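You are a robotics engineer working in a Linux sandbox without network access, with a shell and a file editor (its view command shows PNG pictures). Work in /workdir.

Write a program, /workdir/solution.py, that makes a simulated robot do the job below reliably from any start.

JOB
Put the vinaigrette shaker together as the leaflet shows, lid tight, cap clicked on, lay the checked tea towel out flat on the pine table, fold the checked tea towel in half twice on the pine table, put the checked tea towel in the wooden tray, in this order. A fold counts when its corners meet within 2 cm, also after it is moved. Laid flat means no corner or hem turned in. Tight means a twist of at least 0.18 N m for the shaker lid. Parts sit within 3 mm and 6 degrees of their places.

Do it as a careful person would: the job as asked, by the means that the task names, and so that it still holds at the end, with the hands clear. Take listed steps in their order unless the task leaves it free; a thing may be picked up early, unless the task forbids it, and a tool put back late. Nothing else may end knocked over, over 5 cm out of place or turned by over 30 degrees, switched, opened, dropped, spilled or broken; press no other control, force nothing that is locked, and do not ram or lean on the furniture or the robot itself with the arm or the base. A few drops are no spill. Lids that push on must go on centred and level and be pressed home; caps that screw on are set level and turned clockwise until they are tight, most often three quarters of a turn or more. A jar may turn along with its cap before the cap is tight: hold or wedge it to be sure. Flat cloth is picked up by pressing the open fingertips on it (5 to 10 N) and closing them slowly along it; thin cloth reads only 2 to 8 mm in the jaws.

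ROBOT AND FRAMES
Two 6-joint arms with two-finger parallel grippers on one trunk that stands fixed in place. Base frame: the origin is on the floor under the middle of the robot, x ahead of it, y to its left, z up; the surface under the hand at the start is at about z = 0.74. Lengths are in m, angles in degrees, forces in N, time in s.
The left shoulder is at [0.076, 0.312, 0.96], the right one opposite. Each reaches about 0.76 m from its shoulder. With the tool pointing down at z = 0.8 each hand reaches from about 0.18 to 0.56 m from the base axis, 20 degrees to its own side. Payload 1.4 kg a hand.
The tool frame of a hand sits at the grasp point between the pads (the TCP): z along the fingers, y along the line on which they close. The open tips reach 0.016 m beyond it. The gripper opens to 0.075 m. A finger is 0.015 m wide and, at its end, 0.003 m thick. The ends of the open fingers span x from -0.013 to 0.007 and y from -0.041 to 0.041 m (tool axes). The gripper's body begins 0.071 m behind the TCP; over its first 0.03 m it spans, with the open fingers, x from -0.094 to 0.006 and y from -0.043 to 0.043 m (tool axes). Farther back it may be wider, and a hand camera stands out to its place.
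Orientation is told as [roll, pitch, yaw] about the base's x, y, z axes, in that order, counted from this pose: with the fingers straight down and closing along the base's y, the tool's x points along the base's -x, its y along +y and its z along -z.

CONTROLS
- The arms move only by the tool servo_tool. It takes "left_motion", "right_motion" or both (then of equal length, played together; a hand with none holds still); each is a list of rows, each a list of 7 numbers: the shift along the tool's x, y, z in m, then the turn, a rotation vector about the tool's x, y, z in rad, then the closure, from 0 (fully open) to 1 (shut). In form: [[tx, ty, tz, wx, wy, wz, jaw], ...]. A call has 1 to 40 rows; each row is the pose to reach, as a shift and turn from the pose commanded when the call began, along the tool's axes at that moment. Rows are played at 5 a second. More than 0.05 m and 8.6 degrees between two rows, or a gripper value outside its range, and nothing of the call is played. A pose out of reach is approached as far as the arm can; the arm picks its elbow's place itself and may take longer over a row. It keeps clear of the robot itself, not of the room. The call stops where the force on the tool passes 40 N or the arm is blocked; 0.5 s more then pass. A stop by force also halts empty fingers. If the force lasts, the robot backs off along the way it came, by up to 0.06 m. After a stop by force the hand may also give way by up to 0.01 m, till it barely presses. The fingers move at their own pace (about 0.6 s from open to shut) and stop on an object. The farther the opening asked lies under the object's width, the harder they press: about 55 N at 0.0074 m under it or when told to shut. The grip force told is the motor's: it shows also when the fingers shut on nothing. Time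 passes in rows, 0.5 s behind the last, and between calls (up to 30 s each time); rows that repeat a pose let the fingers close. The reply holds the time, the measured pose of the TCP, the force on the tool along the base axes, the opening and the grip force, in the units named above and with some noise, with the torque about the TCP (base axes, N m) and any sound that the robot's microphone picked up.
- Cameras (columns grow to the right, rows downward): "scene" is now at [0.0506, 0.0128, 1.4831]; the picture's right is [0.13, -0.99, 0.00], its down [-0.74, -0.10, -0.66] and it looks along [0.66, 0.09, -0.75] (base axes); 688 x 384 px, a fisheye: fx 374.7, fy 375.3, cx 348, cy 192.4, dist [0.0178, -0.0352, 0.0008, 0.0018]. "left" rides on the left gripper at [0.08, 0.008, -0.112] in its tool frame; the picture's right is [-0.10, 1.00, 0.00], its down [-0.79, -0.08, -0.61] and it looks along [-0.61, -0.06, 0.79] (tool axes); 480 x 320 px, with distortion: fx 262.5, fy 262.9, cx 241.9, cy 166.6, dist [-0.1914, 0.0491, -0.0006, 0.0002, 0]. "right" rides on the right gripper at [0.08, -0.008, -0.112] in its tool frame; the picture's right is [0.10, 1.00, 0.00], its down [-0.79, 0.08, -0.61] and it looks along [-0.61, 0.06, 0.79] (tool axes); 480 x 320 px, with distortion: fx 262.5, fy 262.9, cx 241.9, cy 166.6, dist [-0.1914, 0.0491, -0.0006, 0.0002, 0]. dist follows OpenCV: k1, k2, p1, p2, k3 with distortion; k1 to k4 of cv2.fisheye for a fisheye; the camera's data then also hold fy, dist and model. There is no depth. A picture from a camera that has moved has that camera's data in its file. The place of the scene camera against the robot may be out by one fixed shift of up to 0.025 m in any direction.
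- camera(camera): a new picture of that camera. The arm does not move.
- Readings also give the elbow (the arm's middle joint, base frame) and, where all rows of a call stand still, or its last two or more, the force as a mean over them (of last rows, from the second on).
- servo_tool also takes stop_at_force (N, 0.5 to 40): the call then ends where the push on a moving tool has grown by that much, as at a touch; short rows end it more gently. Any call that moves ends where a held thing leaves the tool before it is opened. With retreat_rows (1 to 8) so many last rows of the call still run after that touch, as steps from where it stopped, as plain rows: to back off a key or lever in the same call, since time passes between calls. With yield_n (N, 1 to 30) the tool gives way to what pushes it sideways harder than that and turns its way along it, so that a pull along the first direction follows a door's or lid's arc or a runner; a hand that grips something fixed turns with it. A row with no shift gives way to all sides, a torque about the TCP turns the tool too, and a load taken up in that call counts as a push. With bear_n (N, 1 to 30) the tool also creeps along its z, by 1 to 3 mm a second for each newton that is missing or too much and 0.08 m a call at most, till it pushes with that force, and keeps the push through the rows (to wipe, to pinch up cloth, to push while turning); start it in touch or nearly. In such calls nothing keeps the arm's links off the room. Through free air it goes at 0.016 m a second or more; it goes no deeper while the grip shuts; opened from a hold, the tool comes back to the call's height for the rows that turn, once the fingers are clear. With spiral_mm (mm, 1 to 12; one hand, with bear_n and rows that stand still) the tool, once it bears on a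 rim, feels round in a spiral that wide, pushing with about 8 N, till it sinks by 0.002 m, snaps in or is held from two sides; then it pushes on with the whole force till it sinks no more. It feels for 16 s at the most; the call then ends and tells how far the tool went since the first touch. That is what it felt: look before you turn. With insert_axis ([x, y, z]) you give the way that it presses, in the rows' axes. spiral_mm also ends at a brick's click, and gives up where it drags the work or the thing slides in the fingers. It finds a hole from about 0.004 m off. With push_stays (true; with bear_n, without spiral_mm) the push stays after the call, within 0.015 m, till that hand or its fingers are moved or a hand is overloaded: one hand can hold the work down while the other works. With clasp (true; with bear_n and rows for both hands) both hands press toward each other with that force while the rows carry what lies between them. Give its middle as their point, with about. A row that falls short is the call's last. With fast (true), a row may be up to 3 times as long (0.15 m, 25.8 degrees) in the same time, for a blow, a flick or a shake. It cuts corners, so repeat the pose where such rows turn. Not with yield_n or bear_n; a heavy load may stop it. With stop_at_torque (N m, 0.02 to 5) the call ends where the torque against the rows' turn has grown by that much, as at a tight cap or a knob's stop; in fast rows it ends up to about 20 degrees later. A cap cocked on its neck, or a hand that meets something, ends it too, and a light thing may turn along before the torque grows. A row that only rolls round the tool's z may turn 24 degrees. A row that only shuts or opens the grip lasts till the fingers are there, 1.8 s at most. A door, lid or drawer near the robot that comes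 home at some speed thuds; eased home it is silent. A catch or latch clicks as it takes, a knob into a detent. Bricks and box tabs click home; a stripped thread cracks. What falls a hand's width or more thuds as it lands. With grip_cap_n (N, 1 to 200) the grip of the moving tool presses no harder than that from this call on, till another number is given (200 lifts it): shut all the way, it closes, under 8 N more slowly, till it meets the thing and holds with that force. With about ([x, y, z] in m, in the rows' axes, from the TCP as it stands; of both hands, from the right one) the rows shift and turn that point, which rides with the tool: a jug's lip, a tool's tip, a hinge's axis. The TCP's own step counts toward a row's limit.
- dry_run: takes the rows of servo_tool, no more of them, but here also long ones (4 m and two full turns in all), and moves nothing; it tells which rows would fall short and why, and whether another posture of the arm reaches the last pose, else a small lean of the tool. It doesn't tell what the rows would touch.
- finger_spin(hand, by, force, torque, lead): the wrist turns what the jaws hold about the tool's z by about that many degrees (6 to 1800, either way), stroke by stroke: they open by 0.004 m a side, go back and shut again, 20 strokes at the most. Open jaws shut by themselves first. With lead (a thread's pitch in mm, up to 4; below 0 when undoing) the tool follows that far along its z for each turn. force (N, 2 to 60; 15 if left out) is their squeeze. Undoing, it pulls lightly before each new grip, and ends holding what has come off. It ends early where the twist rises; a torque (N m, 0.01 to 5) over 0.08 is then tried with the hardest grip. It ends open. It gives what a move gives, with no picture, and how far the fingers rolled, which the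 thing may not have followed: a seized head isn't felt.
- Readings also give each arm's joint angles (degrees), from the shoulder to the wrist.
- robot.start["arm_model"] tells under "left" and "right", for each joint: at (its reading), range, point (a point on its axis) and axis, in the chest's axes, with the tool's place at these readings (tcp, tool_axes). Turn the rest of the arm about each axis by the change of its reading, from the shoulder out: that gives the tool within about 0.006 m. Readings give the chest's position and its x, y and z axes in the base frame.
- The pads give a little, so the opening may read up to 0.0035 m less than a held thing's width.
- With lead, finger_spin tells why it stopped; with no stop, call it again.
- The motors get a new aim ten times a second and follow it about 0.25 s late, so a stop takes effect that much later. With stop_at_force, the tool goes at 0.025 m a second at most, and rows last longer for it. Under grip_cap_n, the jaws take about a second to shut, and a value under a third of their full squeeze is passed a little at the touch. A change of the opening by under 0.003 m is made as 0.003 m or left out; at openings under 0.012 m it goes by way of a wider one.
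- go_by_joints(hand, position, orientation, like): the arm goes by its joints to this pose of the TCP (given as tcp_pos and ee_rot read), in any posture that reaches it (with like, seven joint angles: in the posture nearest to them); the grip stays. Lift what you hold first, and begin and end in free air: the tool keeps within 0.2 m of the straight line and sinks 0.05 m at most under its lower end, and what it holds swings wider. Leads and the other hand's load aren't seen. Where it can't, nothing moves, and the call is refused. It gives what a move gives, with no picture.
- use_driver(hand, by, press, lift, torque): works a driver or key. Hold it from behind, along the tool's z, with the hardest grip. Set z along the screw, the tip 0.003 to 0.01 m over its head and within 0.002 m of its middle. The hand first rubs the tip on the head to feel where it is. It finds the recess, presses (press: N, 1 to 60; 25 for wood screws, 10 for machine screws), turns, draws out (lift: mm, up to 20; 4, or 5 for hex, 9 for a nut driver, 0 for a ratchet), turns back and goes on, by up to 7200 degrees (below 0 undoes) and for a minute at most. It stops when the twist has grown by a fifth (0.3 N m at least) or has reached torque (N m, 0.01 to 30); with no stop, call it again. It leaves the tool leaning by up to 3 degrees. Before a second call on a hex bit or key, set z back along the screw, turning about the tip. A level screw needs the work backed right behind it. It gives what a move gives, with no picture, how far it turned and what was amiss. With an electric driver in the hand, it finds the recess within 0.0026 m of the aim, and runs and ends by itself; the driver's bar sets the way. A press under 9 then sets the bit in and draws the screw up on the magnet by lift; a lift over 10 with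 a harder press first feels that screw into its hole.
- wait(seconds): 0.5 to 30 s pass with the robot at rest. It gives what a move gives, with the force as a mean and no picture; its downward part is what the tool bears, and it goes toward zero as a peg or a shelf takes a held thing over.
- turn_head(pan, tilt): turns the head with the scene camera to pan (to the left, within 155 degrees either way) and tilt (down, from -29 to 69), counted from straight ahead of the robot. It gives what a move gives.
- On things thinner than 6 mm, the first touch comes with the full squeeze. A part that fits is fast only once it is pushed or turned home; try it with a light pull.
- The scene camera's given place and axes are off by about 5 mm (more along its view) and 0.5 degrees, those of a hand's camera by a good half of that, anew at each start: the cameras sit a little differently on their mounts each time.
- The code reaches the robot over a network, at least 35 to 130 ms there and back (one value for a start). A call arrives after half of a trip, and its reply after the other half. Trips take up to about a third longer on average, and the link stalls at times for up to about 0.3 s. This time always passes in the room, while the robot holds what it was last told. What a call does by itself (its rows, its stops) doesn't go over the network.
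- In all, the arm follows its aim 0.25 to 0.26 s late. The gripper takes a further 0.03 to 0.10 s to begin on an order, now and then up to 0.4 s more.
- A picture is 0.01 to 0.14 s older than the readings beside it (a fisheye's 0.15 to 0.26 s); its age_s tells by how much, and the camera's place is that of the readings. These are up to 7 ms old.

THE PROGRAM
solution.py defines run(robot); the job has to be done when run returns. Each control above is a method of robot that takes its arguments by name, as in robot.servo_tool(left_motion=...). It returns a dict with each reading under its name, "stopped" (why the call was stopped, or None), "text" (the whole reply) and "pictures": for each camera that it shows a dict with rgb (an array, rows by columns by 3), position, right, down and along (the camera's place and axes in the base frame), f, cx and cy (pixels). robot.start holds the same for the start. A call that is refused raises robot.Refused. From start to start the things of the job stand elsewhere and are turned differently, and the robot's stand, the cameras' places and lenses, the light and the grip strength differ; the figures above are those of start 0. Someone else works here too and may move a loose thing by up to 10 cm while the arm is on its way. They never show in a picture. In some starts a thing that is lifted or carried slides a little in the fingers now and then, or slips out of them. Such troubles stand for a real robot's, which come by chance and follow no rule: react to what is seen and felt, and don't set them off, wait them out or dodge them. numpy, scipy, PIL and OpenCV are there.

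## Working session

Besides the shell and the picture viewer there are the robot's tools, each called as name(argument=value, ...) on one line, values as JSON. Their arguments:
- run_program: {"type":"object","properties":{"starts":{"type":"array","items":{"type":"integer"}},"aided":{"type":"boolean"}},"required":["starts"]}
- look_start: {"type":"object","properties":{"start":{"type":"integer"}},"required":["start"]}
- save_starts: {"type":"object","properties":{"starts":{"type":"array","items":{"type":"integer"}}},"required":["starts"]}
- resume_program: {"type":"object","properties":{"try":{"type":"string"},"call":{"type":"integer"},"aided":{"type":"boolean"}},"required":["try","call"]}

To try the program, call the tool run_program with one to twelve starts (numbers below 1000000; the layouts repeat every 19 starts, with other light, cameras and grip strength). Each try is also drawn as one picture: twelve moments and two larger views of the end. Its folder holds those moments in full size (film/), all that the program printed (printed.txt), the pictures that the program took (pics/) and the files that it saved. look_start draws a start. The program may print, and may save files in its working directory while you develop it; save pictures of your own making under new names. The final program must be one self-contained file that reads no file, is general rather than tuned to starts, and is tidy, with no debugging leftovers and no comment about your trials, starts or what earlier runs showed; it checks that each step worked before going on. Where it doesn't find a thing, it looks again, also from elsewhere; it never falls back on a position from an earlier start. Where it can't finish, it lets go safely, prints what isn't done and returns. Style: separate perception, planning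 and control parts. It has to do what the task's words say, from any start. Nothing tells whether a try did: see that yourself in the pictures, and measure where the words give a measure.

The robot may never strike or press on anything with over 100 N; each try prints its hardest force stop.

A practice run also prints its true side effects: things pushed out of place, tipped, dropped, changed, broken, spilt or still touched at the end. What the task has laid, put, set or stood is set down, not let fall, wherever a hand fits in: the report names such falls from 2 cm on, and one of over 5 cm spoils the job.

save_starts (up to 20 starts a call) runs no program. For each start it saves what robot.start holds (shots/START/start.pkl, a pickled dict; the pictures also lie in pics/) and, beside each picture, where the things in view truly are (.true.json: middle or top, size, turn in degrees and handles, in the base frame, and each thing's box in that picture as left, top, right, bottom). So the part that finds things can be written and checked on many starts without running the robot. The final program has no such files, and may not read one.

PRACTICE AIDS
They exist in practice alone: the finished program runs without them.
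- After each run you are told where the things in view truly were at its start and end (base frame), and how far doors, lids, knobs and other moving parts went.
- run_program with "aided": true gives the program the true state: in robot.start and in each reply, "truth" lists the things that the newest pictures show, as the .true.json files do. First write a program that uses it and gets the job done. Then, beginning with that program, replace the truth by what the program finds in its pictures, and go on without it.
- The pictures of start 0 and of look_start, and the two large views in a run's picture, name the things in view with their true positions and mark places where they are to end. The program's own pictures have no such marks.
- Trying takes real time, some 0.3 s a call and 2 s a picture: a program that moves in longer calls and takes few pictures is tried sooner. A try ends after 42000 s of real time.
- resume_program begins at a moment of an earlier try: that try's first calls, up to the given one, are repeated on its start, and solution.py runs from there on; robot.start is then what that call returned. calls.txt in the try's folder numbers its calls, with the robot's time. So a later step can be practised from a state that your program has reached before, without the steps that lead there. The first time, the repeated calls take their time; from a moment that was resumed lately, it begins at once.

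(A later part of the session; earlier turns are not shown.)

```bash
cd /workdir; ls; ls dev runs; cat dev/base2.py
```

```text
dev
pics
runs
shots
solution.py
start0
view
dev:
base0.py
base1.py
base2.py
cam.py
err.pkl
err_005_start17.pkl
err_005_start3.pkl
kin.py
mont.py
ortho.py
t1.py
t2.py
t3.py
t4.py
t5.py
t6.py
t7.py
t8.py

runs:
002_start0
003_start0
004_start0
005_start17
005_start3
006_start3
007_start4
008_start4
009_start4
010_start4
011_start4
012_start4
013_start17
013_start22
013_start23
013_start3
013_start36
013_start4
import numpy as np, pickle, time, cv2, math
from scipy.spatial.transform import Rotation as Rot
np.set_printoptions(precision=3,suppress=True,linewidth=200)
R0=np.diag([-1.,1,-1])
BASE={'left':np.array([0.06,0.3]),'right':np.array([0.06,-0.3])}
SIDE={'left':1,'right':-1}
V=lambda *a: np.array(a,float)
def rpy2R(rpy): return Rot.from_euler('xyz',rpy,degrees=True).as_matrix()@R0
def rv(v): return cv2.Rodrigues(np.asarray(v,float))[0]
def lg(R): return Rot.from_matrix(R).as_rotvec()
def tool(yaw,lean=0,toward=None):
    a=np.radians(yaw if toward is None else toward)
    return rv(np.radians(lean)*np.array([np.sin(a),-np.cos(a),0]))@rv([0,0,np.radians(yaw)])@R0
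def az(h,p): return np.degrees(np.arctan2(p[1]-BASE[h][1],p[0]-BASE[h][0]))
MF=np.array([[0.,0,1],[0,1,0],[-1,0,0]])
LO=np.array([-148,-88,2,-88,-88,-118.]); HI=np.array([148,118,175,88,88,118.])
def ik(h,p,R):
    w=p-R@[0.044,0,0.1663]-[*BASE[h],0.96]
    a=math.atan2(w[1],w[0]); L=rv([0,0,-a])@R
    yaw=math.asin(np.clip(L[1,2],-1,1)); phi=math.atan2(-L[2,2],L[0,2])
    X=(rv([0,phi,0])@rv([0,0,yaw])).T@L@MF.T; roll=math.atan2(X[2,1],X[1,1])
    u=math.hypot(w[0],w[1])-0.02-0.074*math.cos(phi); v=w[2]+0.074*math.sin(phi)
    l1,l2=0.264,math.hypot(0.245,0.06); c=(u*u+v*v-l1*l1-l2*l2)/(2*l1*l2)
    if abs(c)>1: return None
    e=math.acos(c); q2=math.atan2(u,v)-math.atan2(l2*math.sin(e),l1+l2*c); q3=e+math.atan2(0.06,0.245)
    return np.degrees([a,q2,q3,phi-q2-q3+math.pi/2,yaw,roll])
def margin(h,p,R):
    q=ik(h,np.asarray(p,float),R)
    return -99 if q is None else min((q-LO).min(),(HI-q).min(),q[2]-35)
def fk(h,q,full=False):
    q=np.radians(q); R=np.eye(3); p=V(*BASE[h],0.96); P=[];A=[]
    for ax,an,off in (((0,0,1),q[0],(0.02,0,0)),((0,1,0),q[1],(0,0,0.264)),((0,1,0),q[2]-np.pi/2,(0.245,0,0.06)),((0,1,0),q[3],(0.074,0,0)),((0,0,1),q[4],(0,0,0)),((1,0,0),q[5],(0.1663,0,-0.044))):
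        P.append(p); A.append(R@ax); R=R@rv(V(*ax)*an); p=p+R@off
    return (p,R@MF,np.array(P),np.array(A)) if full else (p,R@MF)
def joints(r,h):
    q=np.array(r[h+'_joint angles'])[[0,1,3,4,5,6]]; s=SIDE[h]
    return V(-s*q[0],q[1],q[2],q[3],s*(q[4]-90),-s*q[5])
def leanfor(h,p,yaw,toward=None,least=0,m=7):
    for l in np.arange(least,100,1.):
        if margin(h,p,tool(yaw,l,toward))>m: return l
    raise Exception(f'unreachable {h} {p} {yaw}')
def auto(h,p,yaw=None,least=0,radial=True):
    a=az(h,p); yaw=a if yaw is None else yaw; t=a if radial else None
    return tool(yaw,leanfor(h,p,yaw,t,least),t)
class Bot:
    def __init__(s,robot):
        s.robot=robot; s.r=robot.start; s.log=[]; s.t0=time.time()
        s.jaw={h:(float(np.clip(1-s.r[h+'_opening']/0.075,0,1)) if s.r[h+'_grip_force']<2 else 1) for h in BASE}
        s.cmd={h:s.pose(h) for h in s.jaw}; s.T={}; s.note(s.r); s.verbose=True
    def call(s,name,**a):
        r=getattr(s.robot,name)(**a); s.note(r)
        s.log.append((name,a,{k:v for k,v in r.items() if k!='pictures'},dict(s.cmd),r.get('pictures')))
        if 'time' in r: s.r=r
        extra=[l for l in r['text'].split('\n') if l.split(':')[0] not in KNOWN]
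        if extra and name!='camera': print('   ',extra)
        return r
    def save(s): pickle.dump(s.log,open('log.pkl','wb')); print('real',round(time.time()-s.t0))
    def note(s,r):
        for t in r.get('truth') or []: s.T[t['name']]=t
    def pose(s,h): return np.array(s.r[h+'_tcp_pos']),rpy2R(s.r[h+'_ee_rot'])
    def cam(s,c): return s.call('camera',camera=c)['pictures'][c]
    def wait(s,t): return s.call('wait',seconds=t)
    def head(s,pan,tilt): s.call('turn_head',pan=pan,tilt=tilt)
    def play(s,paths,**kw):
        n=len(next(iter(paths.values())))
        for h,P in paths.items():
            m=min(margin(h,p,R) for p,R,j in P)
            if m<0: print('!! margin',h,m)
        for i in range(0,n,40):
            a={}
            for h,P in paths.items():
                p0,Rc=s.cmd[h]
                a[h+'_motion']=[[float(x) for x in [*(Rc.T@(p-p0)),*lg(Rc.T@R),j]] for p,R,j in P[i:i+40]]
                s.cmd[h]=P[i:i+40][-1][:2]
            s.call('servo_tool',**a,**kw)
            for h,P in paths.items():
                p,R,j=P[i:i+40][-1]; s.jaw[h]=j
                if s.r['stopped'] or 'bear_n' in kw or 'yield_n' in kw: s.cmd[h]=s.pose(h)
                pm,Rm=s.pose(h)
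                if s.verbose: print(len(s.log),h[0],p,'e',((pm-p)*1000).round().astype(int),np.degrees(lg(Rm@R.T)).round(1),'F',s.r[h+'_force'],'o',s.r[h+'_opening'],s.r['stopped'] or '')
            if s.r['stopped']: break
        return s.r
    def go(s,step=0.04,hold=0,n=1,opts={},**goal):
        G={h:(np.array(g[0],float),g[1] if g[1] is not None else s.cmd[h][1],g[2] if len(g)>2 else s.jaw[h]) for h,g in goal.items()}
        for h,(p,R,j) in G.items():
            p0,Rc=s.cmd[h]
            n=int(max(n,np.ceil(np.linalg.norm(p-p0)/step),np.ceil(np.linalg.norm(lg(Rc.T@R))/0.13)))
        P={}
        for h,(p,R,j) in G.items():
            p0,Rc=s.cmd[h]; w=lg(Rc.T@R)
            P[h]=[(p0+(p-p0)*k/n,Rc@rv(w*k/n),s.jaw[h]+(j-s.jaw[h])*k/n) for k in range(1,n+1)]
            P[h]+=[P[h][-1]]*hold
        return s.play(P,**opts)
    def move(s,h,p,R=None,jaw=None,step=0.04,hold=0,n=1,**kw):
        return s.go(step=step,hold=hold,n=n,opts=kw,**{h:(p,R,s.jaw[h] if jaw is None else jaw)})
    def rel(s,h,d,**kw): return s.move(h,s.cmd[h][0]+d,**kw)
    def park(s,*hs):
        s.go(**{h:([0.2,0.5*SIDE[h],1.0],tool(40*SIDE[h],10),0) for h in hs or BASE})
    def corners(s):
        t=s.T['checked tea towel']; print('towel',t['own_corners'],t['lies_open'],t['top_z']); return np.array(t['own_corners'])
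KNOWN={h+x for h in BASE for x in ['_tcp_pos','_ee_rot','_force','_torque','_opening','_grip_force','_joint angles','_elbow','_mean force'," joints allow a turn about the tool's z of"]}|{'time','chest position','chest axes','head pan, tilt'}
KQ=V(80,75,80,14,10,10)
def pushed(h,p,R,F):
    q=ik(h,p,R); _,_,P,A=fk(h,q,True)
    return fk(h,q+np.degrees(np.cross(A,p-P)@F/KQ))
def path(b,goals,step=0.04,**kw):
    """goals: hand -> list of (p,yaw); lean chosen as needed, radial"""
    P={h:[] for h in goals}; cur=dict(b.cmd)
    for k in range(len(next(iter(goals.values())))):
        G={h:(V(*g[k][0]),g[k][1] if np.ndim(g[k][1])==2 else auto(h,g[k][0],g[k][1])) for h,g in goals.items()}
        n=int(max(max(np.ceil(np.linalg.norm(G[h][0]-cur[h][0])/step),np.ceil(np.linalg.norm(lg(cur[h][1].T@G[h][1]))/0.11),1) for h in G))
        for h in G:
            p0,Rc=cur[h]; w=lg(Rc.T@G[h][1])
            for i in range(1,n+1):
                p=p0+(G[h][0]-p0)*i/n; R=Rc@rv(w*i/n); a=np.radians(az(h,p)); ax=V(np.sin(a),-np.cos(a),0)
                for e in [0]+[s*x for x in range(1,40) for s in (1,-1)]:
                    if margin(h,p,rv(ax*np.radians(e))@R)>3: R=rv(ax*np.radians(e))@R; break
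                P[h].append((p,R,b.jaw[h]))
            cur[h]=P[h][-1][:2]
    return b.play(P,**kw)
def pinch(b,h,c,yaw,gap=0.035,F=7,pics=False):
    tip=V(c[0],c[1],0.74)
    for l in [0]+[s*x for x in range(1,45) for s in (1,-1)]:
        R=tool(yaw,l); p=tip-R[:,2]*0.016
        if margin(h,p,R)>7 and margin(h,p+[0,0,0.06],R)>3: break
    else: raise Exception('no pinch')
    b.jaw[h]=1-gap/0.075
    path(b,{h:[(p+[0,0,0.14],yaw),(p+[0,0,0.05],R),(p+[0,0,0.01],R)]})
    if pics: b.cam(h)
    e=b.pose(h)[0]-p; e[2]=0
    pp,RR=pushed(h,p-e*0.8,R,V(0,0,-F))
    b.move(h,pp-[0,0,0.004],RR,step=0.01,hold=1)
    b.move(h,pp-[0,0,0.004],RR,jaw=1,n=8,hold=2)
    if pics: b.cam(h)
    b.move(h,p+[0,0,0.05],R,step=0.02)
    if pics: b.cam(h)
def release(b,*hs,gap=0.03):
    b.go(n=3,hold=1,**{h:(b.cmd[h][0],None,1-gap/0.075) for h in hs})
    path(b,{h:[(b.cmd[h][0]+[0,0,0.12],None)] for h in hs})
PLAY=V(0.45,1.1,0.8,0.6,0.65,0.6)
def settle(b,h,p,R,tol=0.0015,tries=4,say=True):
    qt=ik(h,p,R); hist=[]; vb=b.verbose; b.verbose=False
    for k in range(tries+1):
        pm,Rm=b.pose(h); q=ik(h,pm,Rm); e=qt-q; hist.append(round(float(np.linalg.norm(pm-p))*1000,1))
        if np.linalg.norm(pm-p)<tol and abs(e).max()<0.7 or k==tries: break
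        qc=ik(h,*b.cmd[h]); z=qc-q
        if k:
            moved=abs(q-q0)>0.12
            z=np.where(moved,np.sign(q-q0)*PLAY,z)
            z=np.where(~moved&(np.sign(e)*z>0.6*PLAY),np.sign(e)*0.6*PLAY,z)
        else: z=np.clip(z,-1.3*PLAY,1.3*PLAY)
        b.cmd[h]=fk(h,q+z); q0=q
        b.move(h,*fk(h,np.where(abs(e)>0.1,qt+np.sign(e)*PLAY,q+0.7*z)),hold=2)
    b.verbose=vb
    if say: print('   settle',hist)
def pinch(b,h,c,yaw,gap=0.035,F=7,pics=False,n=8,lift=0.05):
    tip=V(c[0],c[1],0.74)
    for l in [0]+[s*x for x in range(1,45) for s in (1,-1)]:
        R=tool(yaw,l); p=tip-R[:,2]*0.016
        if margin(h,p,R)>7 and margin(h,p+[0,0,0.06],R)>3: break
    else: raise Exception('no pinch')
    b.jaw[h]=1-gap/0.075; vb=b.verbose; b.verbose=False
    path(b,{h:[(p+[0,0,0.14],yaw),(p+[0,0,0.05],R),(p+[0,0,0.015],R)]})
    settle(b,h,p+[0,0,0.015],R,0.002)
    if pics: b.cam(h)
    pp,RR=pushed(h,p,R,V(0,0,-F))
    b.move(h,pp-[0,0,0.004],RR,step=0.01,hold=1); a=(b.pose(h)[0]-p)*1000,b.r[h+'_force']
    if pics>1:
        b.cam(h); b.move(h,pp-[0,0,0.004],RR,jaw=(1+b.jaw[h])/2,n=n//2); b.cam(h); n=n//2
    b.move(h,pp-[0,0,0.004],RR,jaw=1,n=n,hold=2); o=b.r[h+'_opening']
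    if pics: b.cam(h)
    b.move(h,p+[0,0,lift],R,step=0.02)
    if pics: b.cam(h)
    b.verbose=vb; print(len(b.log),'pinch',h,tip[:2],'lean',l,a[0].round(),a[1],o,b.r[h+'_opening'])
    return b.r[h+'_opening']>0.0004

def U(a): return V(np.cos(np.radians(a)),np.sin(np.radians(a)),0)
```

```bash
cd /workdir; cat dev/cam.py dev/mont.py dev/ortho.py; cat dev/t6.py dev/t7.py dev/t8.py
```

```text
import numpy as np, cv2
class Cam:
    def __init__(s,p):
        s.rgb=p.get('rgb'); s.pos=np.array(p['position'],float)
        R=np.array([p['right'],p['down'],p['along']],float).T
        u,_,v=np.linalg.svd(R); s.R=u@v
        s.f=np.array([p['f'],p['fy']]); s.c=np.array([p['cx'],p['cy']]); s.k=np.array(p['dist'],float); s.fish=p['model']=='fisheye'
        s.K=np.array([[s.f[0],0,s.c[0]],[0,s.f[1],s.c[1]],[0,0,1]])
    def proj_local(s,q):
        k=s.k
        if s.fish:
            r=np.hypot(q[...,0],q[...,1]); t=np.arctan2(r,q[...,2]); t2=t*t
            d=t*(1+t2*(k[0]+t2*(k[1]+t2*(k[2]+t2*k[3]))))/np.maximum(r,1e-9)
            return q[...,:2]*d[...,None]*s.f+s.c
        z=np.maximum(q[...,2],1e-3); x=q[...,0]/z; y=q[...,1]/z; r2=x*x+y*y
        d=1+r2*(k[0]+r2*(k[1]+r2*k[4]))
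        return np.stack([x*d+2*k[2]*x*y+k[3]*(r2+2*x*x),y*d+k[2]*(r2+2*y*y)+2*k[3]*x*y],-1)*s.f+s.c
    def proj(s,P): return s.proj_local((np.asarray(P,float)-s.pos)@s.R)
    def rays_local(s,uv):
        uv=np.asarray(uv,float); a=uv.reshape(-1,1,2)
        n=cv2.fisheye.undistortPoints(a,s.K,s.k) if s.fish else cv2.undistortPointsIter(a,s.K,s.k,None,None,(3,30,1e-8))
        n=np.c_[n.reshape(-1,2),np.ones(len(a))]
        return (n/np.linalg.norm(n,axis=1)[:,None]).reshape(uv.shape[:-1]+(3,))
    def rays(s,uv): return s.rays_local(uv)@s.R.T
    def on(s,uv,z):
        d=s.rays(uv); return s.pos+d*((z-s.pos[2])/d[...,2])[...,None]
    def ortho(s,x0,x1,y0,y1,res,z,img=None):
        xs=np.arange(x1,x0,-res); ys=np.arange(y1,y0,-res)
        P=np.stack(np.broadcast_arrays(xs[:,None],ys[None,:],z),-1)
        uv=s.proj(P).astype(np.float32)
        return cv2.remap(s.rgb if img is None else img,uv[...,0],uv[...,1],cv2.INTER_CUBIC)
def load(png):
    import json
    p=json.load(open(png[:-4]+'.json')); p['rgb']=cv2.imread(png)[...,::-1].copy(); return Cam(p)
import sys, numpy as np
from PIL import Image, ImageDraw
def mont(files,out,cols=2,scale=1.0,rot=False,crop=None):
    ims=[]
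    for f in files:
        im=Image.open(f).convert('RGB') if isinstance(f,str) else Image.fromarray(f)
        if crop: im=im.crop(crop)
        if rot and isinstance(f,str) and 'scene' not in f: im=im.rotate(180)
        im=im.resize((int(im.width*scale),int(im.height*scale)),Image.LANCZOS)
        if isinstance(f,str): ImageDraw.Draw(im).text((3,3),f.split('/')[-1][:-4],fill=(255,255,0))
        ims.append(im)
    w=max(i.width for i in ims); h=max(i.height for i in ims); rows=-(-len(ims)//cols)
    M=Image.new('RGB',(w*min(cols,len(ims)),h*rows))
    for k,i in enumerate(ims): M.paste(i,(k%cols*w,k//cols*h))
    M.save(out)
if __name__=='__main__':
    import argparse
    a=argparse.ArgumentParser(); a.add_argument('f',nargs='+'); a.add_argument('-o',default='view/a.png'); a.add_argument('-c',type=int,default=2); a.add_argument('-s',type=float,default=1); a.add_argument('-r',action='store_true'); a.add_argument('--crop',type=int,nargs=4)
    a=a.parse_args(); mont(a.f,a.o,a.c,a.s,a.r,a.crop)
import sys; sys.path.insert(0,'dev')
from cam import *; import mont
def view(f,x0=0.14,x1=0.66,y0=-0.42,y1=0.22,res=0.001,z=0.742):
    im=np.ascontiguousarray(load(f).ortho(x0,x1,y0,y1,res,z))
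    for x in np.arange(0.2,x1,0.1): cv2.putText(im,f'{x:.1f}-',(0,int((x1-x)/res)+4),0,0.4,(0,0,255),1)
    for y in np.arange(-0.6,y1,0.1): cv2.putText(im,f'|{y:.1f}',(int((y1-y)/res)-1,12),0,0.4,(0,0,255),1)
    return im
if __name__=='__main__':
    mont.mont([view(f) for f in sys.argv[1:]],'view/a.png',3)
import sys; sys.path.insert(0,'dev')
exec(open('dev/base2.py').read())
from cam import *
from scipy.optimize import least_squares
from scipy.ndimage import map_coordinates
def edgepts(c):
    im=cv2.GaussianBlur(c.rgb.astype(np.float32),(0,0),0.8)
    s=im[...,2]/(im[...,0]+4)
    white=(s>0.7)&(s<1.25)&(im[...,0]>60); wood=(s<0.55)&(im[...,0]>50)
    e=white&(cv2.erode(white.astype(np.uint8),np.ones((3,3)))==0)&(cv2.dilate(wood.astype(np.uint8),np.ones((5,5)))>0)&(cv2.dilate((im.max(2)<40).astype(np.uint8),np.ones((9,9)))==0)
    uv=np.argwhere(e)[:,::-1].astype(float)
    b=im[...,2]; gx,gy=cv2.Sobel(b,5,1,0),cv2.Sobel(b,5,0,1); g=np.stack([gx[e],gy[e]],1); g/=np.linalg.norm(g,axis=1)[:,None]+1e-9
    t=np.arange(-4,4.1,0.25); pr=map_coordinates(s,[uv[:,1,None]+g[:,1,None]*t,uv[:,0,None]+g[:,0,None]*t],order=1,mode='nearest')
    d=np.maximum(np.diff(pr,axis=1),0)**2; off=(d*(t[1:]-.125)).sum(1)/(d.sum(1)+1e-12); uv+=g*off[:,None]
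    return uv
def fitboard(c,tcp,ctr=(0.355,0.25)):
    rl=c.rays_local(edgepts(c))
    def dist(x,rl):
        dR=rv(x[3:]); R=dR@c.R; p=tcp+x[:3]+dR@(c.pos-tcp); d=rl@R.T; out=[]; d[:,2]=np.minimum(d[:,2],-0.01)
        for z in (0.7405,0.7465):
            t=(z-p[2])/d[:,2]; P=p+d*t[:,None]; q=np.abs(P[:,:2]-ctr)-[0.12-0.012,0.085-0.012]
            out.append((np.linalg.norm(np.maximum(q,0),axis=1)+np.minimum(q.max(1),0)-0.012)/t*262)
        return np.minimum(*out)
    rl=rl[abs(dist(np.zeros(6),rl))<35]
    if len(rl)<100: return None
    res=lambda x,w: np.r_[dist(x,rl),x[:3]*w,x[3:]*2]
    x=np.zeros(6)
    for f,w in ((10,1000),(3,300),(0.7,20)): x=least_squares(res,x,args=(w,),loss='cauchy',f_scale=f).x
    r=least_squares(res,x,args=(20,),loss='cauchy',f_scale=0.7); sd=np.sqrt(np.diag(np.linalg.inv(r.jac.T@r.jac)))
    return r.x,sd,(abs(r.fun)<0.7).sum()
D={}
for s in (3,4,17,22,23,36):
    L=pickle.load(open(f'runs/013_start{s}/log.pkl','rb'))
    for i,(n,a,r,cmd,pics) in enumerate(L):
        if 'time' in r: last=r
        if n=='camera' and a['camera']!='scene':
            h=a['camera']; c=Cam(pics[h]); p,R=V(*last[h+'_tcp_pos']),rpy2R(last[h+'_ee_rot'])
            f=fitboard(c,p)
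            if f is None or f[2]<200 or f[1][3:].max()>0.012: continue
            q=ik(h,p,R); D.setdefault((s,h),[]).append((q,p,R,*f))
            if s==22: print(h[0],q.round().astype(int),(f[0][:3]*1000).round().astype(int),np.degrees(f[0][3:]).round(1),np.degrees(f[1][3:]).max().round(1))
pickle.dump(D,open('dev/err.pkl','wb'))
exec(open('dev/base2.py').read())
from scipy.optimize import least_squares
D=pickle.load(open('dev/err.pkl','rb'))
def grav(h,q):
    p,R,P,A=fk(h,q,True); w=P[5]
    M=[(1.2,(P[1]+P[2])/2,2),(1.0,(P[2]+P[3])/2,3),(0.45,(P[3]+w)/2,4),(0.4,w,5),(0.7,w+R[:,2]*0.08,6)]
    return np.array([sum(A[j]@np.cross(c-P[j],[0,0,-9.8*m]) for m,c,k in M if k>j) for j in range(6)])
def model(x,h,q,kind,g):
    p0,R0_=fk(h,q)
    dq=x[:6].copy()
    if 'g' in kind: dq=dq+g*np.r_[0,x[12:15],0,0]
    p,R=fk(h,q+dq)
    if 'b' in kind: p=p+x[15:18]/1000
    if 'r' in kind: R=rv([0,0,np.radians(q[0])])@rv(np.radians(x[18:21]))@rv([0,0,-np.radians(q[0])])@R
    if 'R' in kind: R=rv(np.radians(x[18:21]))@R
    cam=V(0.08,0.008*SIDE[h],-0.112); Rm=rv(np.radians(x[9:12]))
    p=p+R@(x[6:9]/1000+cam-Rm@cam); R=R@Rm
    return p-p0,lg(R@R0_.T)
for kind in ('','g','gb','gr','gR','gbr'):
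  out=[]
  for (s,h),d in D.items():
    G=[grav(h,e[0]) for e in d]
    def res(x,raw=False):
        o=[]
        for (q,p,R,m,sd,n),g in zip(d,G):
            dp,dr=model(x,h,q,kind,g); e=np.r_[(dp-m[:3])*1000,np.degrees(dr-m[3:])]
            o.append(e if raw else e/np.r_[[1.2]*3,[0.25]*3])
        return np.array(o) if raw else np.r_[np.ravel(o),x/np.r_[[3]*6,[4]*3,[.4]*3,[1]*3,[5]*3,[3]*3]]
    x=least_squares(res,np.zeros(21),loss='soft_l1').x; r=res(x,True); out.append(1.48*np.median(abs(r),0))
    if kind in('g',): print(s,h,len(d),'dq',x[:6].round(1),'cam',x[6:9].round(1),x[9:12].round(1),'g',x[12:15].round(2),out[-1].round(1))
  print(kind,np.mean(out,0))
import sys; sys.path.insert(0,'dev')
exec(open('dev/base2.py').read())
from cam import *
exec(open('dev/t7.py').read().split('def model')[0].split('\n',3)[3])
from scipy.optimize import least_squares
for s in (3,22,4,17):
    L=pickle.load(open(f'runs/013_start{s}/log.pkl','rb')); 
    for H in BASE:
        X=[]
        for i,(n,a,r,cmd,pics) in enumerate(L):
            if n=='wait' and L[i-1][0]=='servo_tool' and i>3:
                h='left' if 'left_motion' in L[i-1][1] else 'right'
                if h!=H: continue
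                rows=np.array(L[i-1][1][h+'_motion']); p0,Rc=L[i-2][3][h]
                Q=[ik(h,p0+Rc@w[:3],Rc@rv(w[3:6])) for w in rows[-4:]]
                if any(x is None for x in Q): continue
                q=ik(h,V(*r[h+'_tcp_pos']),rpy2R(r[h+'_ee_rot'])); X.append((Q[-1]-q,Q[-1]-Q[0],grav(h,q)))
        X=np.array(X); o=[]
        for j in range(6):
            m=abs(X[:,1,j])>2.5; sg=np.sign(X[m,1,j]); g=abs(X[m,2,j])
            A=np.c_[sg,np.ones(m.sum())]; k=np.linalg.lstsq(A,X[m,0,j],rcond=None)[0]
            o.append(f'{k[0]:.2f}{k[1]:+.2f}({np.std(X[m,0,j]-A@k):.2f})')
            if j==1: A=np.c_[sg,sg*g,g]; k2=np.linalg.lstsq(A,X[m,0,j],rcond=None)[0]; e=f' J2 {k2} {np.std(X[m,0,j]-A@k2):.2f} g{g.min():.1f}-{g.max():.1f}'
        print(s,H[0],*o,e)
def tips(c,h):
    g=cv2.GaussianBlur(c.rgb.astype(np.float32).max(2),(0,0),0.7); out=[]
    for sy in (-1,1):
        u,v=c.proj_local(RM[h].T@(V(0.007,sy*0.039,0.016)-PM[h])).astype(int)
        w=g[v-28:v+28,u-28:u+28]; W=cv2.resize(w,None,fx=4,fy=4,interpolation=cv2.INTER_LINEAR)
        thr=(np.percentile(w,3)+np.percentile(w[:14],30))/2
        n,l,st,_=cv2.connectedComponentsWithStats((W<thr).astype(np.uint8)); k=1+np.argmax(st[1:,4]); y,x=np.nonzero(l==k); m=y<y.min()+8
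        out.append([u-28+(x[m].mean()+.5)/4-.5,v-28+(y.min())/4-.5])
    return np.array(out)
for s in (3,4,17,22,23,36):
    L=pickle.load(open(f'runs/013_start{s}/log.pkl','rb')); RM={};PM={};T={}
    for i,(n,a,r,cmd,pics) in enumerate(L):
        if 'time' in r: last=r
        if n=='camera' and a['camera']!='scene':
            h=a['camera']; c=Cam(pics[h]); p,R=V(*last[h+'_tcp_pos']),rpy2R(last[h+'_ee_rot']); RM[h]=R.T@c.R; PM[h]=R.T@(c.pos-p)
            try: T.setdefault(h,[]).append(tips(c,h))
            except Exception: pass
    for h in BASE:
        t=np.median(T[h],0); P=np.array([[0.007,-0.039,0.016],[0.007,0.039,0.016]])
        r=least_squares(lambda x:(c.proj_local((P-PM[h]-x/1000)@RM[h])-t).ravel(),np.zeros(3))
        print(s,h,r.x.round(1),r.fun.round(1),np.median(abs(T[h]-t),0).ravel().round(1))
```

```bash
cd /workdir; python dev/t7.py; python dev/t8.py; python dev/mont.py start0/pics/000_scene.png start0/pics/000_left.png start0/pics/000_right.png -c 2 -s 1.3 -r; ls shots/2 shots/2/pics; cat shots/2/pics/*scene.true.json
```

```text
 [1.388 1.537 1.722 0.355 0.246 0.287]
3 left 16 dq [-0.4  2.7 -7.7  3.2  1.8 -1.4] cam [ 0.1 -1.8 -0.6] [-0.1 -0.1  0. ] g [-0.08  1.   -1.01] [1.3 1.  0.8 0.3 0.2 0.3]
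3 right 18 dq [ 0.2 -2.5  0.6 -1.8  0.2 -0.2] cam [ 2.6 -0.8 -0.2] [ 0.1 -0.6  0. ] g [0.12 0.3  0.12] [0.9 1.5 1.4 0.4 0.2 0.2]
4 left 15 dq [ 0.1  3.2 -8.4  4.1  0.1  3.7] cam [-5.9  0.7 10.9] [-0.2 -0.2  0. ] g [-0.13  1.08 -1.34] [1.2 0.7 0.7 0.3 0.3 0.3]
4 right 18 dq [ 0.5 -0.8  2.5 -1.7 -0.7  4.3] cam [ 8.   1.8 -9.7] [ 0.2 -0.5  0. ] g [ 0.09 -0.19  0.4 ] [2.  0.9 1.4 0.4 0.4 0.2]
17 left 18 dq [-0.6 -1.5  1.6 -1.5  1.5 -1.6] cam [ 1.4 -1.4 -1.9] [-0.  -0.1  0. ] g [ 0.09 -0.09  0.49] [0.6 0.9 0.9 0.2 0.1 0.3]
17 right 14 dq [ 2.2 -3.3  1.9 -6.5 -1.5  0. ] cam [ 2.9  1.1 -0.4] [-0.2  0.2 -0. ] g [ 0.16  0.28 -0.26] [1.7 2.3 1.9 0.7 0.3 0.3]
22 left 17 dq [-0.4  3.  -7.3  3.   1.9 -1.1] cam [ 2.1 -6.3 -2.2] [ 0.4 -0.1  0.1] g [-0.11  0.96 -1.21] [0.9 1.5 1.  0.3 0.2 0.3]
22 right 18 dq [ 0.2 -1.8  0.5 -2.   0.2 -0.2] cam [1.4 0.3 2. ] [-0.1 -0.2 -0. ] g [ 0.09  0.35 -0.3 ] [1.9 1.1 1.6 0.3 0.2 0.2]
23 left 20 dq [ 0.1  3.5 -7.6  4.2 -0.   3.9] cam [0.3 2.4 1.9] [-0.1  0.1 -0. ] g [-0.13  0.85 -0.85] [1.3 1.9 1.1 0.4 0.5 0.3]
23 right 19 dq [ 0.2 -1.6  2.  -1.9 -0.3  3.7] cam [ 5.   0.9 -3.8] [-0.  -0.2  0. ] g [0.11 0.08 0.11] [2.  1.1 1.5 0.3 0.3 0.3]
36 left 17 dq [-0.5 -1.4  0.7 -0.8  1.5 -1.8] cam [-1.6  2.   6.5] [-0.1 -0.1 -0.1] g [ 0.1  -0.05  0.54] [1.  2.  0.6 0.3 0.2 0.3]
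36 right 15 dq [ 2.1 -4.5  1.1 -6.3 -1.1  0.2] cam [ 4.   2.6 -4.6] [-0.1  0.1 -0. ] g [0.22 0.38 0.61] [1.3 4.  1.8 0.5 0.4 0.4]
g [1.348 1.579 1.223 0.354 0.271 0.28 ]
gb [1.403 1.322 1.212 0.321 0.218 0.29 ]
gr [1.338 1.652 1.162 0.286 0.269 0.251]
gR [1.324 1.605 1.122 0.287 0.295 0.271]
gbr [1.257 1.262 1.018 0.291 0.232 0.257]
3 l 0.22-0.22(0.14) 0.54-0.54(0.23) 0.40+0.40(0.17) 0.38-0.38(0.16) 0.57+0.57(0.00) 0.79-0.01(0.12)  J2 [ 0.311  0.08  -0.08 ] 0.12 g0.6-6.2
3 r 0.16+0.16(0.00) 1.16-0.33(0.28) 0.48+0.48(0.20) 0.54-0.54(0.26) 0.72-0.01(0.10) 0.70-0.08(0.10)  J2 [ 0.406  0.103 -0.04 ] 0.18 g3.9-9.7
22 l 0.17-0.17(0.09) 0.57-0.57(0.24) 0.42+0.42(0.16) 0.39-0.39(0.20) 0.39+0.39(0.00) 0.69-0.18(0.19)  J2 [ 0.361  0.081 -0.081] 0.13 g0.6-6.2
22 r 0.20+0.20(0.00) 1.10-0.36(0.33) 0.42+0.42(0.22) 0.48-0.48(0.22) 0.69+0.02(0.13) 0.75-0.01(0.12)  J2 [ 0.305  0.108 -0.045] 0.23 g3.9-9.7
4 l 0.25-0.25(0.20) 0.56-0.56(0.23) 0.43+0.43(0.14) 0.41-0.41(0.14) 0.54+0.54(0.00) 0.84-0.04(0.14)  J2 [ 0.428  0.073 -0.073] 0.13 g0.7-6.2
4 r 0.25+0.25(0.00) 1.31-0.15(0.34) 0.47+0.47(0.13) 0.51-0.51(0.15) 0.76-0.08(0.03) 0.89+0.07(0.10)  J2 [ 0.289  0.142 -0.012] 0.24 g3.9-9.7
17 l 0.19-0.19(0.26) 0.51-0.51(0.30) 0.51+0.51(0.19) 0.42-0.42(0.19) 0.50+0.50(0.00) 0.73-0.07(0.17)  J2 [ 0.06  0.1  -0.1 ] 0.17 g0.6-6.2
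17 r 0.25+0.25(0.00) 1.26-0.17(0.33) 0.47+0.47(0.32) 0.60-0.60(0.28) 0.46+0.18(0.10) 0.83+0.05(0.14)  J2 [ 0.309  0.133 -0.015] 0.25 g3.9-9.7
3 left [ 0.8 -0.7 -1.9] [ 0.   0.1 -0.  -0.1] [0.  0.2 0.  0.1]
3 right [-1.4  0.  -1.4] [-0.   0.1  0.  -0.1] [0.  0.1 0.1 0.2]
4 left [-3.8  2.2  8.5] [-0.  -0.2  0.   0.2] [0.1 0.1 0.1 0.2]
4 right [ 4.4  2.  -6. ] [-0.   0.1  0.  -0.1] [0.1 0.1 0.1 0.2]
17 left [ 1.3 -1.6 -0.7] [-0.  -0.1  0.   0.1] [0.1 0.2 0.1 0.2]
17 right [1.4 0.3 4.7] [-0.   0.2  0.  -0.2] [0.1 0.2 0.1 0.1]
22 left [ 2.6 -6.4 -1.8] [ 0.   0.2 -0.  -0.2] [0.1 0.  0.1 0.1]
22 right [-1.3  0.1  2.9] [ 0.  -0.2 -0.   0.3] [0.1 0.1 0.1 0.4]
23 left [ 1.5  3.1 -1. ] [-0.  -0.2  0.   0.2] [0.1 0.2 0.  0.2]
23 right [ 2.3  1.1 -1.1] [-0.   0.2  0.  -0.2] [0.1 0.2 0.1 0.4]
36 left [-2.1  2.   6.1] [ 0.   0.1 -0.  -0.1] [0.1 0.2 0.1 0.2]
36 right [ 1.8  2.6 -3.1] [ 0.  -0.2 -0.   0.2] [0.1 0.1 0.1 0.1]
shots/2:
pics
start.pkl

shots/2/pics:
000_left.json
000_left.png
000_left.true.json
000_right.json
000_right.png
000_right.true.json
000_scene.json
000_scene.png
000_scene.true.json
{"time_s": 0.0, "things": [{"name": "vinaigrette shaker", "centre": [0.562, 0.237, 0.768], "size": [0.056, 0.056, 0.12], "yaw": 83.0, "tilt": 90, "foot_top_z": [0.728, 0.808], "box": [179, 93, 206, 135]}, {"name": "strainer insert", "centre": [0.364, 0.342, 0.754], "size": [0.049, 0.049, 0.014], "yaw": 13.0, "tilt": 0, "foot_top_z": [0.747, 0.761], "box": [147, 185, 167, 206]}, {"name": "shaker lid", "centre": [0.264, 0.346, 0.766], "size": [0.059, 0.059, 0.038], "yaw": -23.0, "tilt": 0, "foot_top_z": [0.747, 0.785], "box": [142, 224, 171, 254]}, {"name": "spout cap", "centre": [0.333, 0.216, 0.755], "size": [0.027, 0.027, 0.017], "yaw": -74.0, "tilt": 0, "foot_top_z": [0.747, 0.764], "box":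 [203, 189, 216, 204]}, {"name": "checked tea towel", "centre": [0.435, -0.066, 0.766], "corners": [[0.314, -0.036, 0.741], [0.334, -0.113, 0.753], [0.618, -0.066, 0.752], [0.614, -0.011, 0.741]], "top_z": 0.824, "own_corners": [[0.465, -0.124, 0.741], [0.314, -0.036, 0.741], [0.35, -0.122, 0.741], [0.614, -0.011, 0.741]], "lies_open": 0.16, "box": [291, 72, 363, 182]}, {"name": "pine table", "top": [0.535, -0.05, 0.74], "size": [1.29, 0.79], "yaw": -90.0}, {"name": "linen tray", "top": [0.325, -0.364, 0.745], "size": [0.223, 0.293], "yaw": -98.0}, {"name": "prep board", "centre": [0.36, 0.299, 0.743], "size": [0.17, 0.24, 0.007], "yaw": -93.0, "tilt": 0, "foot_top_z": [0.74, 0.747], "box": [143, 141, 214, 256]}, {"name": "wooden tray", "centre": [0.325, -0.364, 0.755], "size": [0.235, 0.305, 0.03], "yaw": -98.0, "tilt": 0, "foot_top_z": [0.74, 0.77], "box": [409, 81, 527, 216]}]}
```

View /workdir/view/a.png

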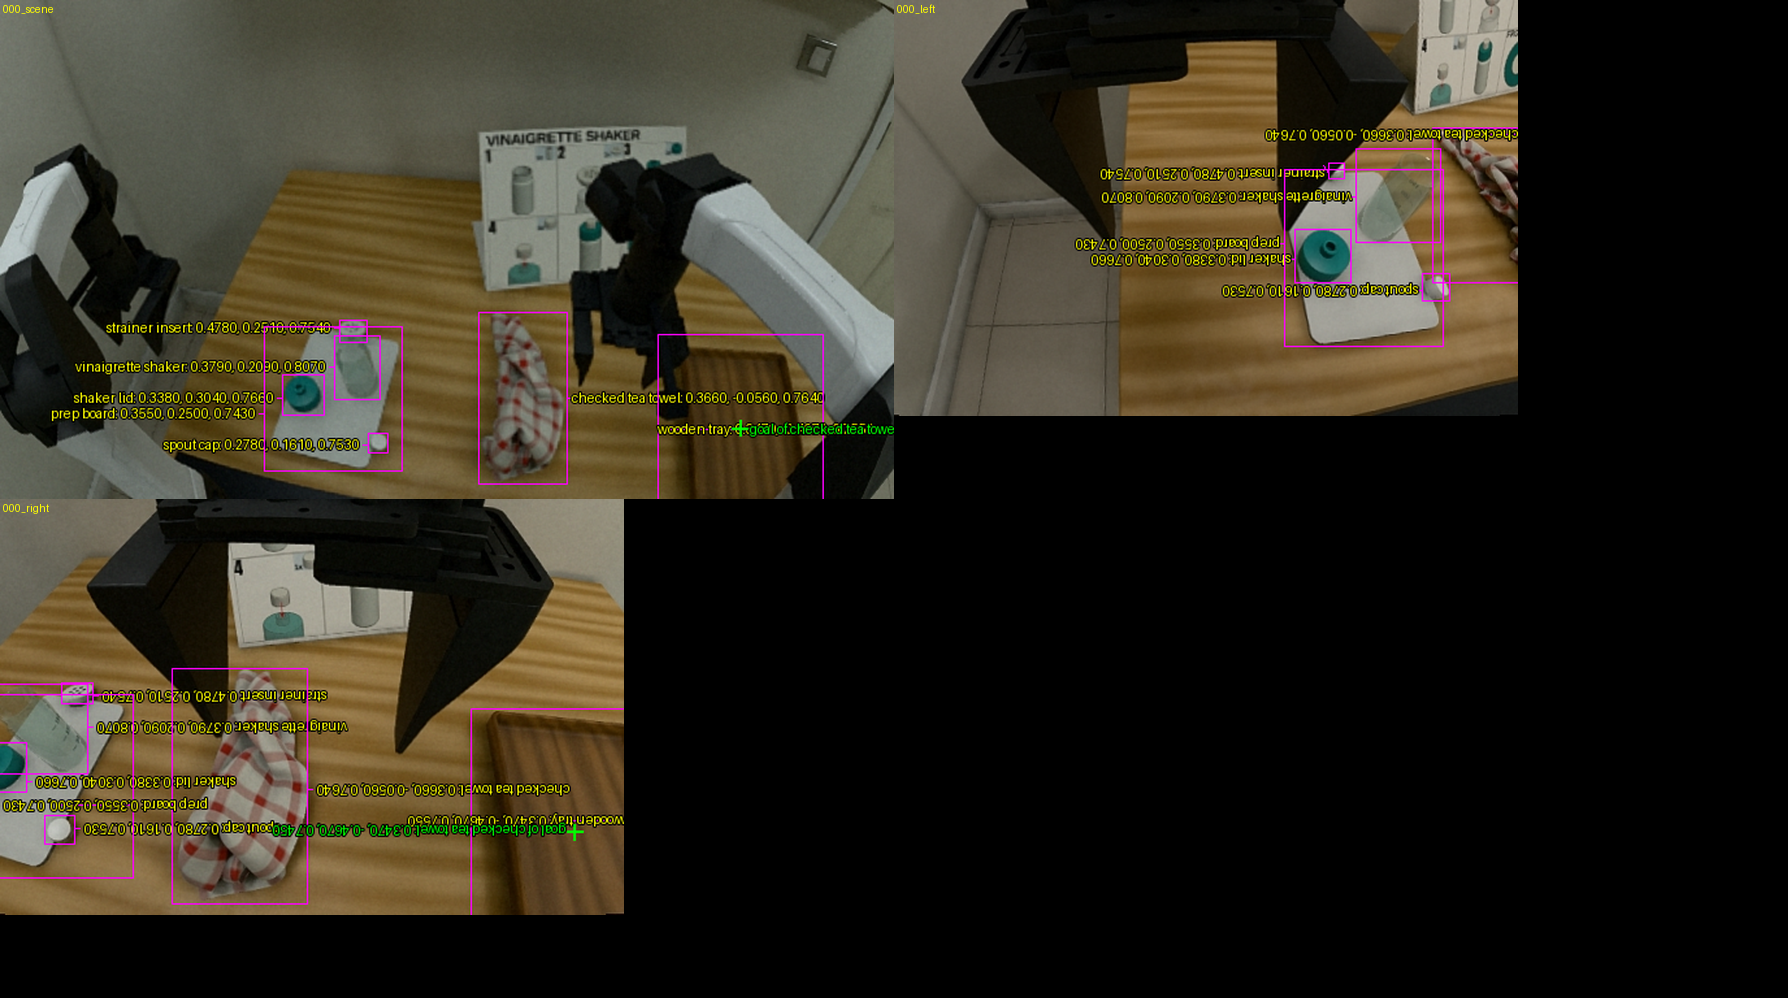

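```bash
cd /workdir; python - <<'E'
import json
for s in range(19):
    T={}
    for c in ('left','right','scene'):
        for t in json.load(open(f'shots/{s}/pics/000_{c}.true.json'))['things']: T[t['name']]=t
    def f(n):
        t=T.get(n)
        return '-' if t is None else '%3d,%4d,%3d/%2d'%(*[round(x*1000) for x in t['centre']],t['tilt'])
    b=T['prep board']; w=T.get('wooden tray'); p=T['pine table']
    print('%2d'%s,'B',f('vinaigrette shaker'),'%4d'%T['vinaigrette shaker']['yaw'],'S',f('strainer insert'),'L',f('shaker lid'),'C',f('spout cap'),'bd',b['centre'][:2],int(b['yaw']),'tr',w and w['centre'][:2],w and int(w['yaw']),p['top'][:2],p['size'],p['yaw'])
E
python dev/mont.py $(for s in 1 2 5 6 7 8 12 17 18; do echo shots/$s/pics/000_scene.png; done) -c 3 -s 0.9
```

```text
 0 B 379, 209,807/ 0   16 S 478, 251,754/22 L 338, 304,766/ 0 C 278, 161,753/23 bd [0.355, 0.25] -92 tr [0.347, -0.467] -91 [0.535, -0.1] [1.29, 0.79] -90.0
 1 B 393,  81,800/ 0   98 S 446, 343,754/ 0 L 354, 296,766/ 0 C 211, 140,748/ 0 bd [0.402, 0.265] -97 tr [0.325, -0.437] -100 [0.535, -0.1] [1.29, 0.79] -90.0
 2 B 562, 237,768/90   83 S 364, 342,754/ 0 L 264, 346,766/ 0 C 333, 216,755/ 0 bd [0.36, 0.299] -93 tr [0.325, -0.364] -98 [0.535, -0.05] [1.29, 0.79] -90.0
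 3 B 383,  75,800/ 0   28 S 372, 317,754/ 0 L 294, 274,766/ 0 C 286, 131,748/ 0 bd [0.355, 0.25] -90 tr [0.35, -0.468] -90 [0.535, -0.1] [1.29, 0.79] -90.0
 4 B 570, 222,767/90   89 S 386, 317,754/ 0 L 357, 236,766/ 0 C 298, 166,755/ 0 bd [0.355, 0.25] -90 tr None None [0.535, -0.1] [1.29, 0.79] -90.0
 5 B 568, 199,767/90   81 S 406, 342,754/ 0 L 308, 396,764/11 C 326, 236,755/ 0 bd [0.36, 0.296] -94 tr None None [0.535, -0.05] [1.29, 0.79] -90.0
 6 B 508, 120,767/90   39 S 455, 320,754/ 0 L 290, 324,766/ 0 C 221,  67,748/ 0 bd [0.346, 0.282] -97 tr [0.353, -0.488] -108 [0.535, -0.1] [1.29, 0.79] -90.0
 7 B 412, 199,807/ 0   68 S 397, 331,754/ 0 L 308, 271,766/ 0 C 280, 192,753/20 bd [0.312, 0.282] -100 tr [0.331, -0.417] -102 [0.535, -0.1] [1.29, 0.79] -90.0
 8 B 536, 106,767/90   39 S 457, 277,754/ 0 L 321, 347,765/13 C 251,  76,748/ 0 bd [0.362, 0.258] -88 tr None None [0.535, -0.1] [1.29, 0.79] -90.0
 9 B 513, 185,800/ 0 -138 S 443, 354,754/ 0 L 257, 418,765/13 C 306, 140,748/ 0 bd [0.355, 0.339] -97 tr [0.328, -0.369] -92 [0.535, 0.0] [1.29, 0.79] -90.0Traceback (most recent call last):
  File "<stdin>", line 9, in <module>
KeyError: 'pine table'
```

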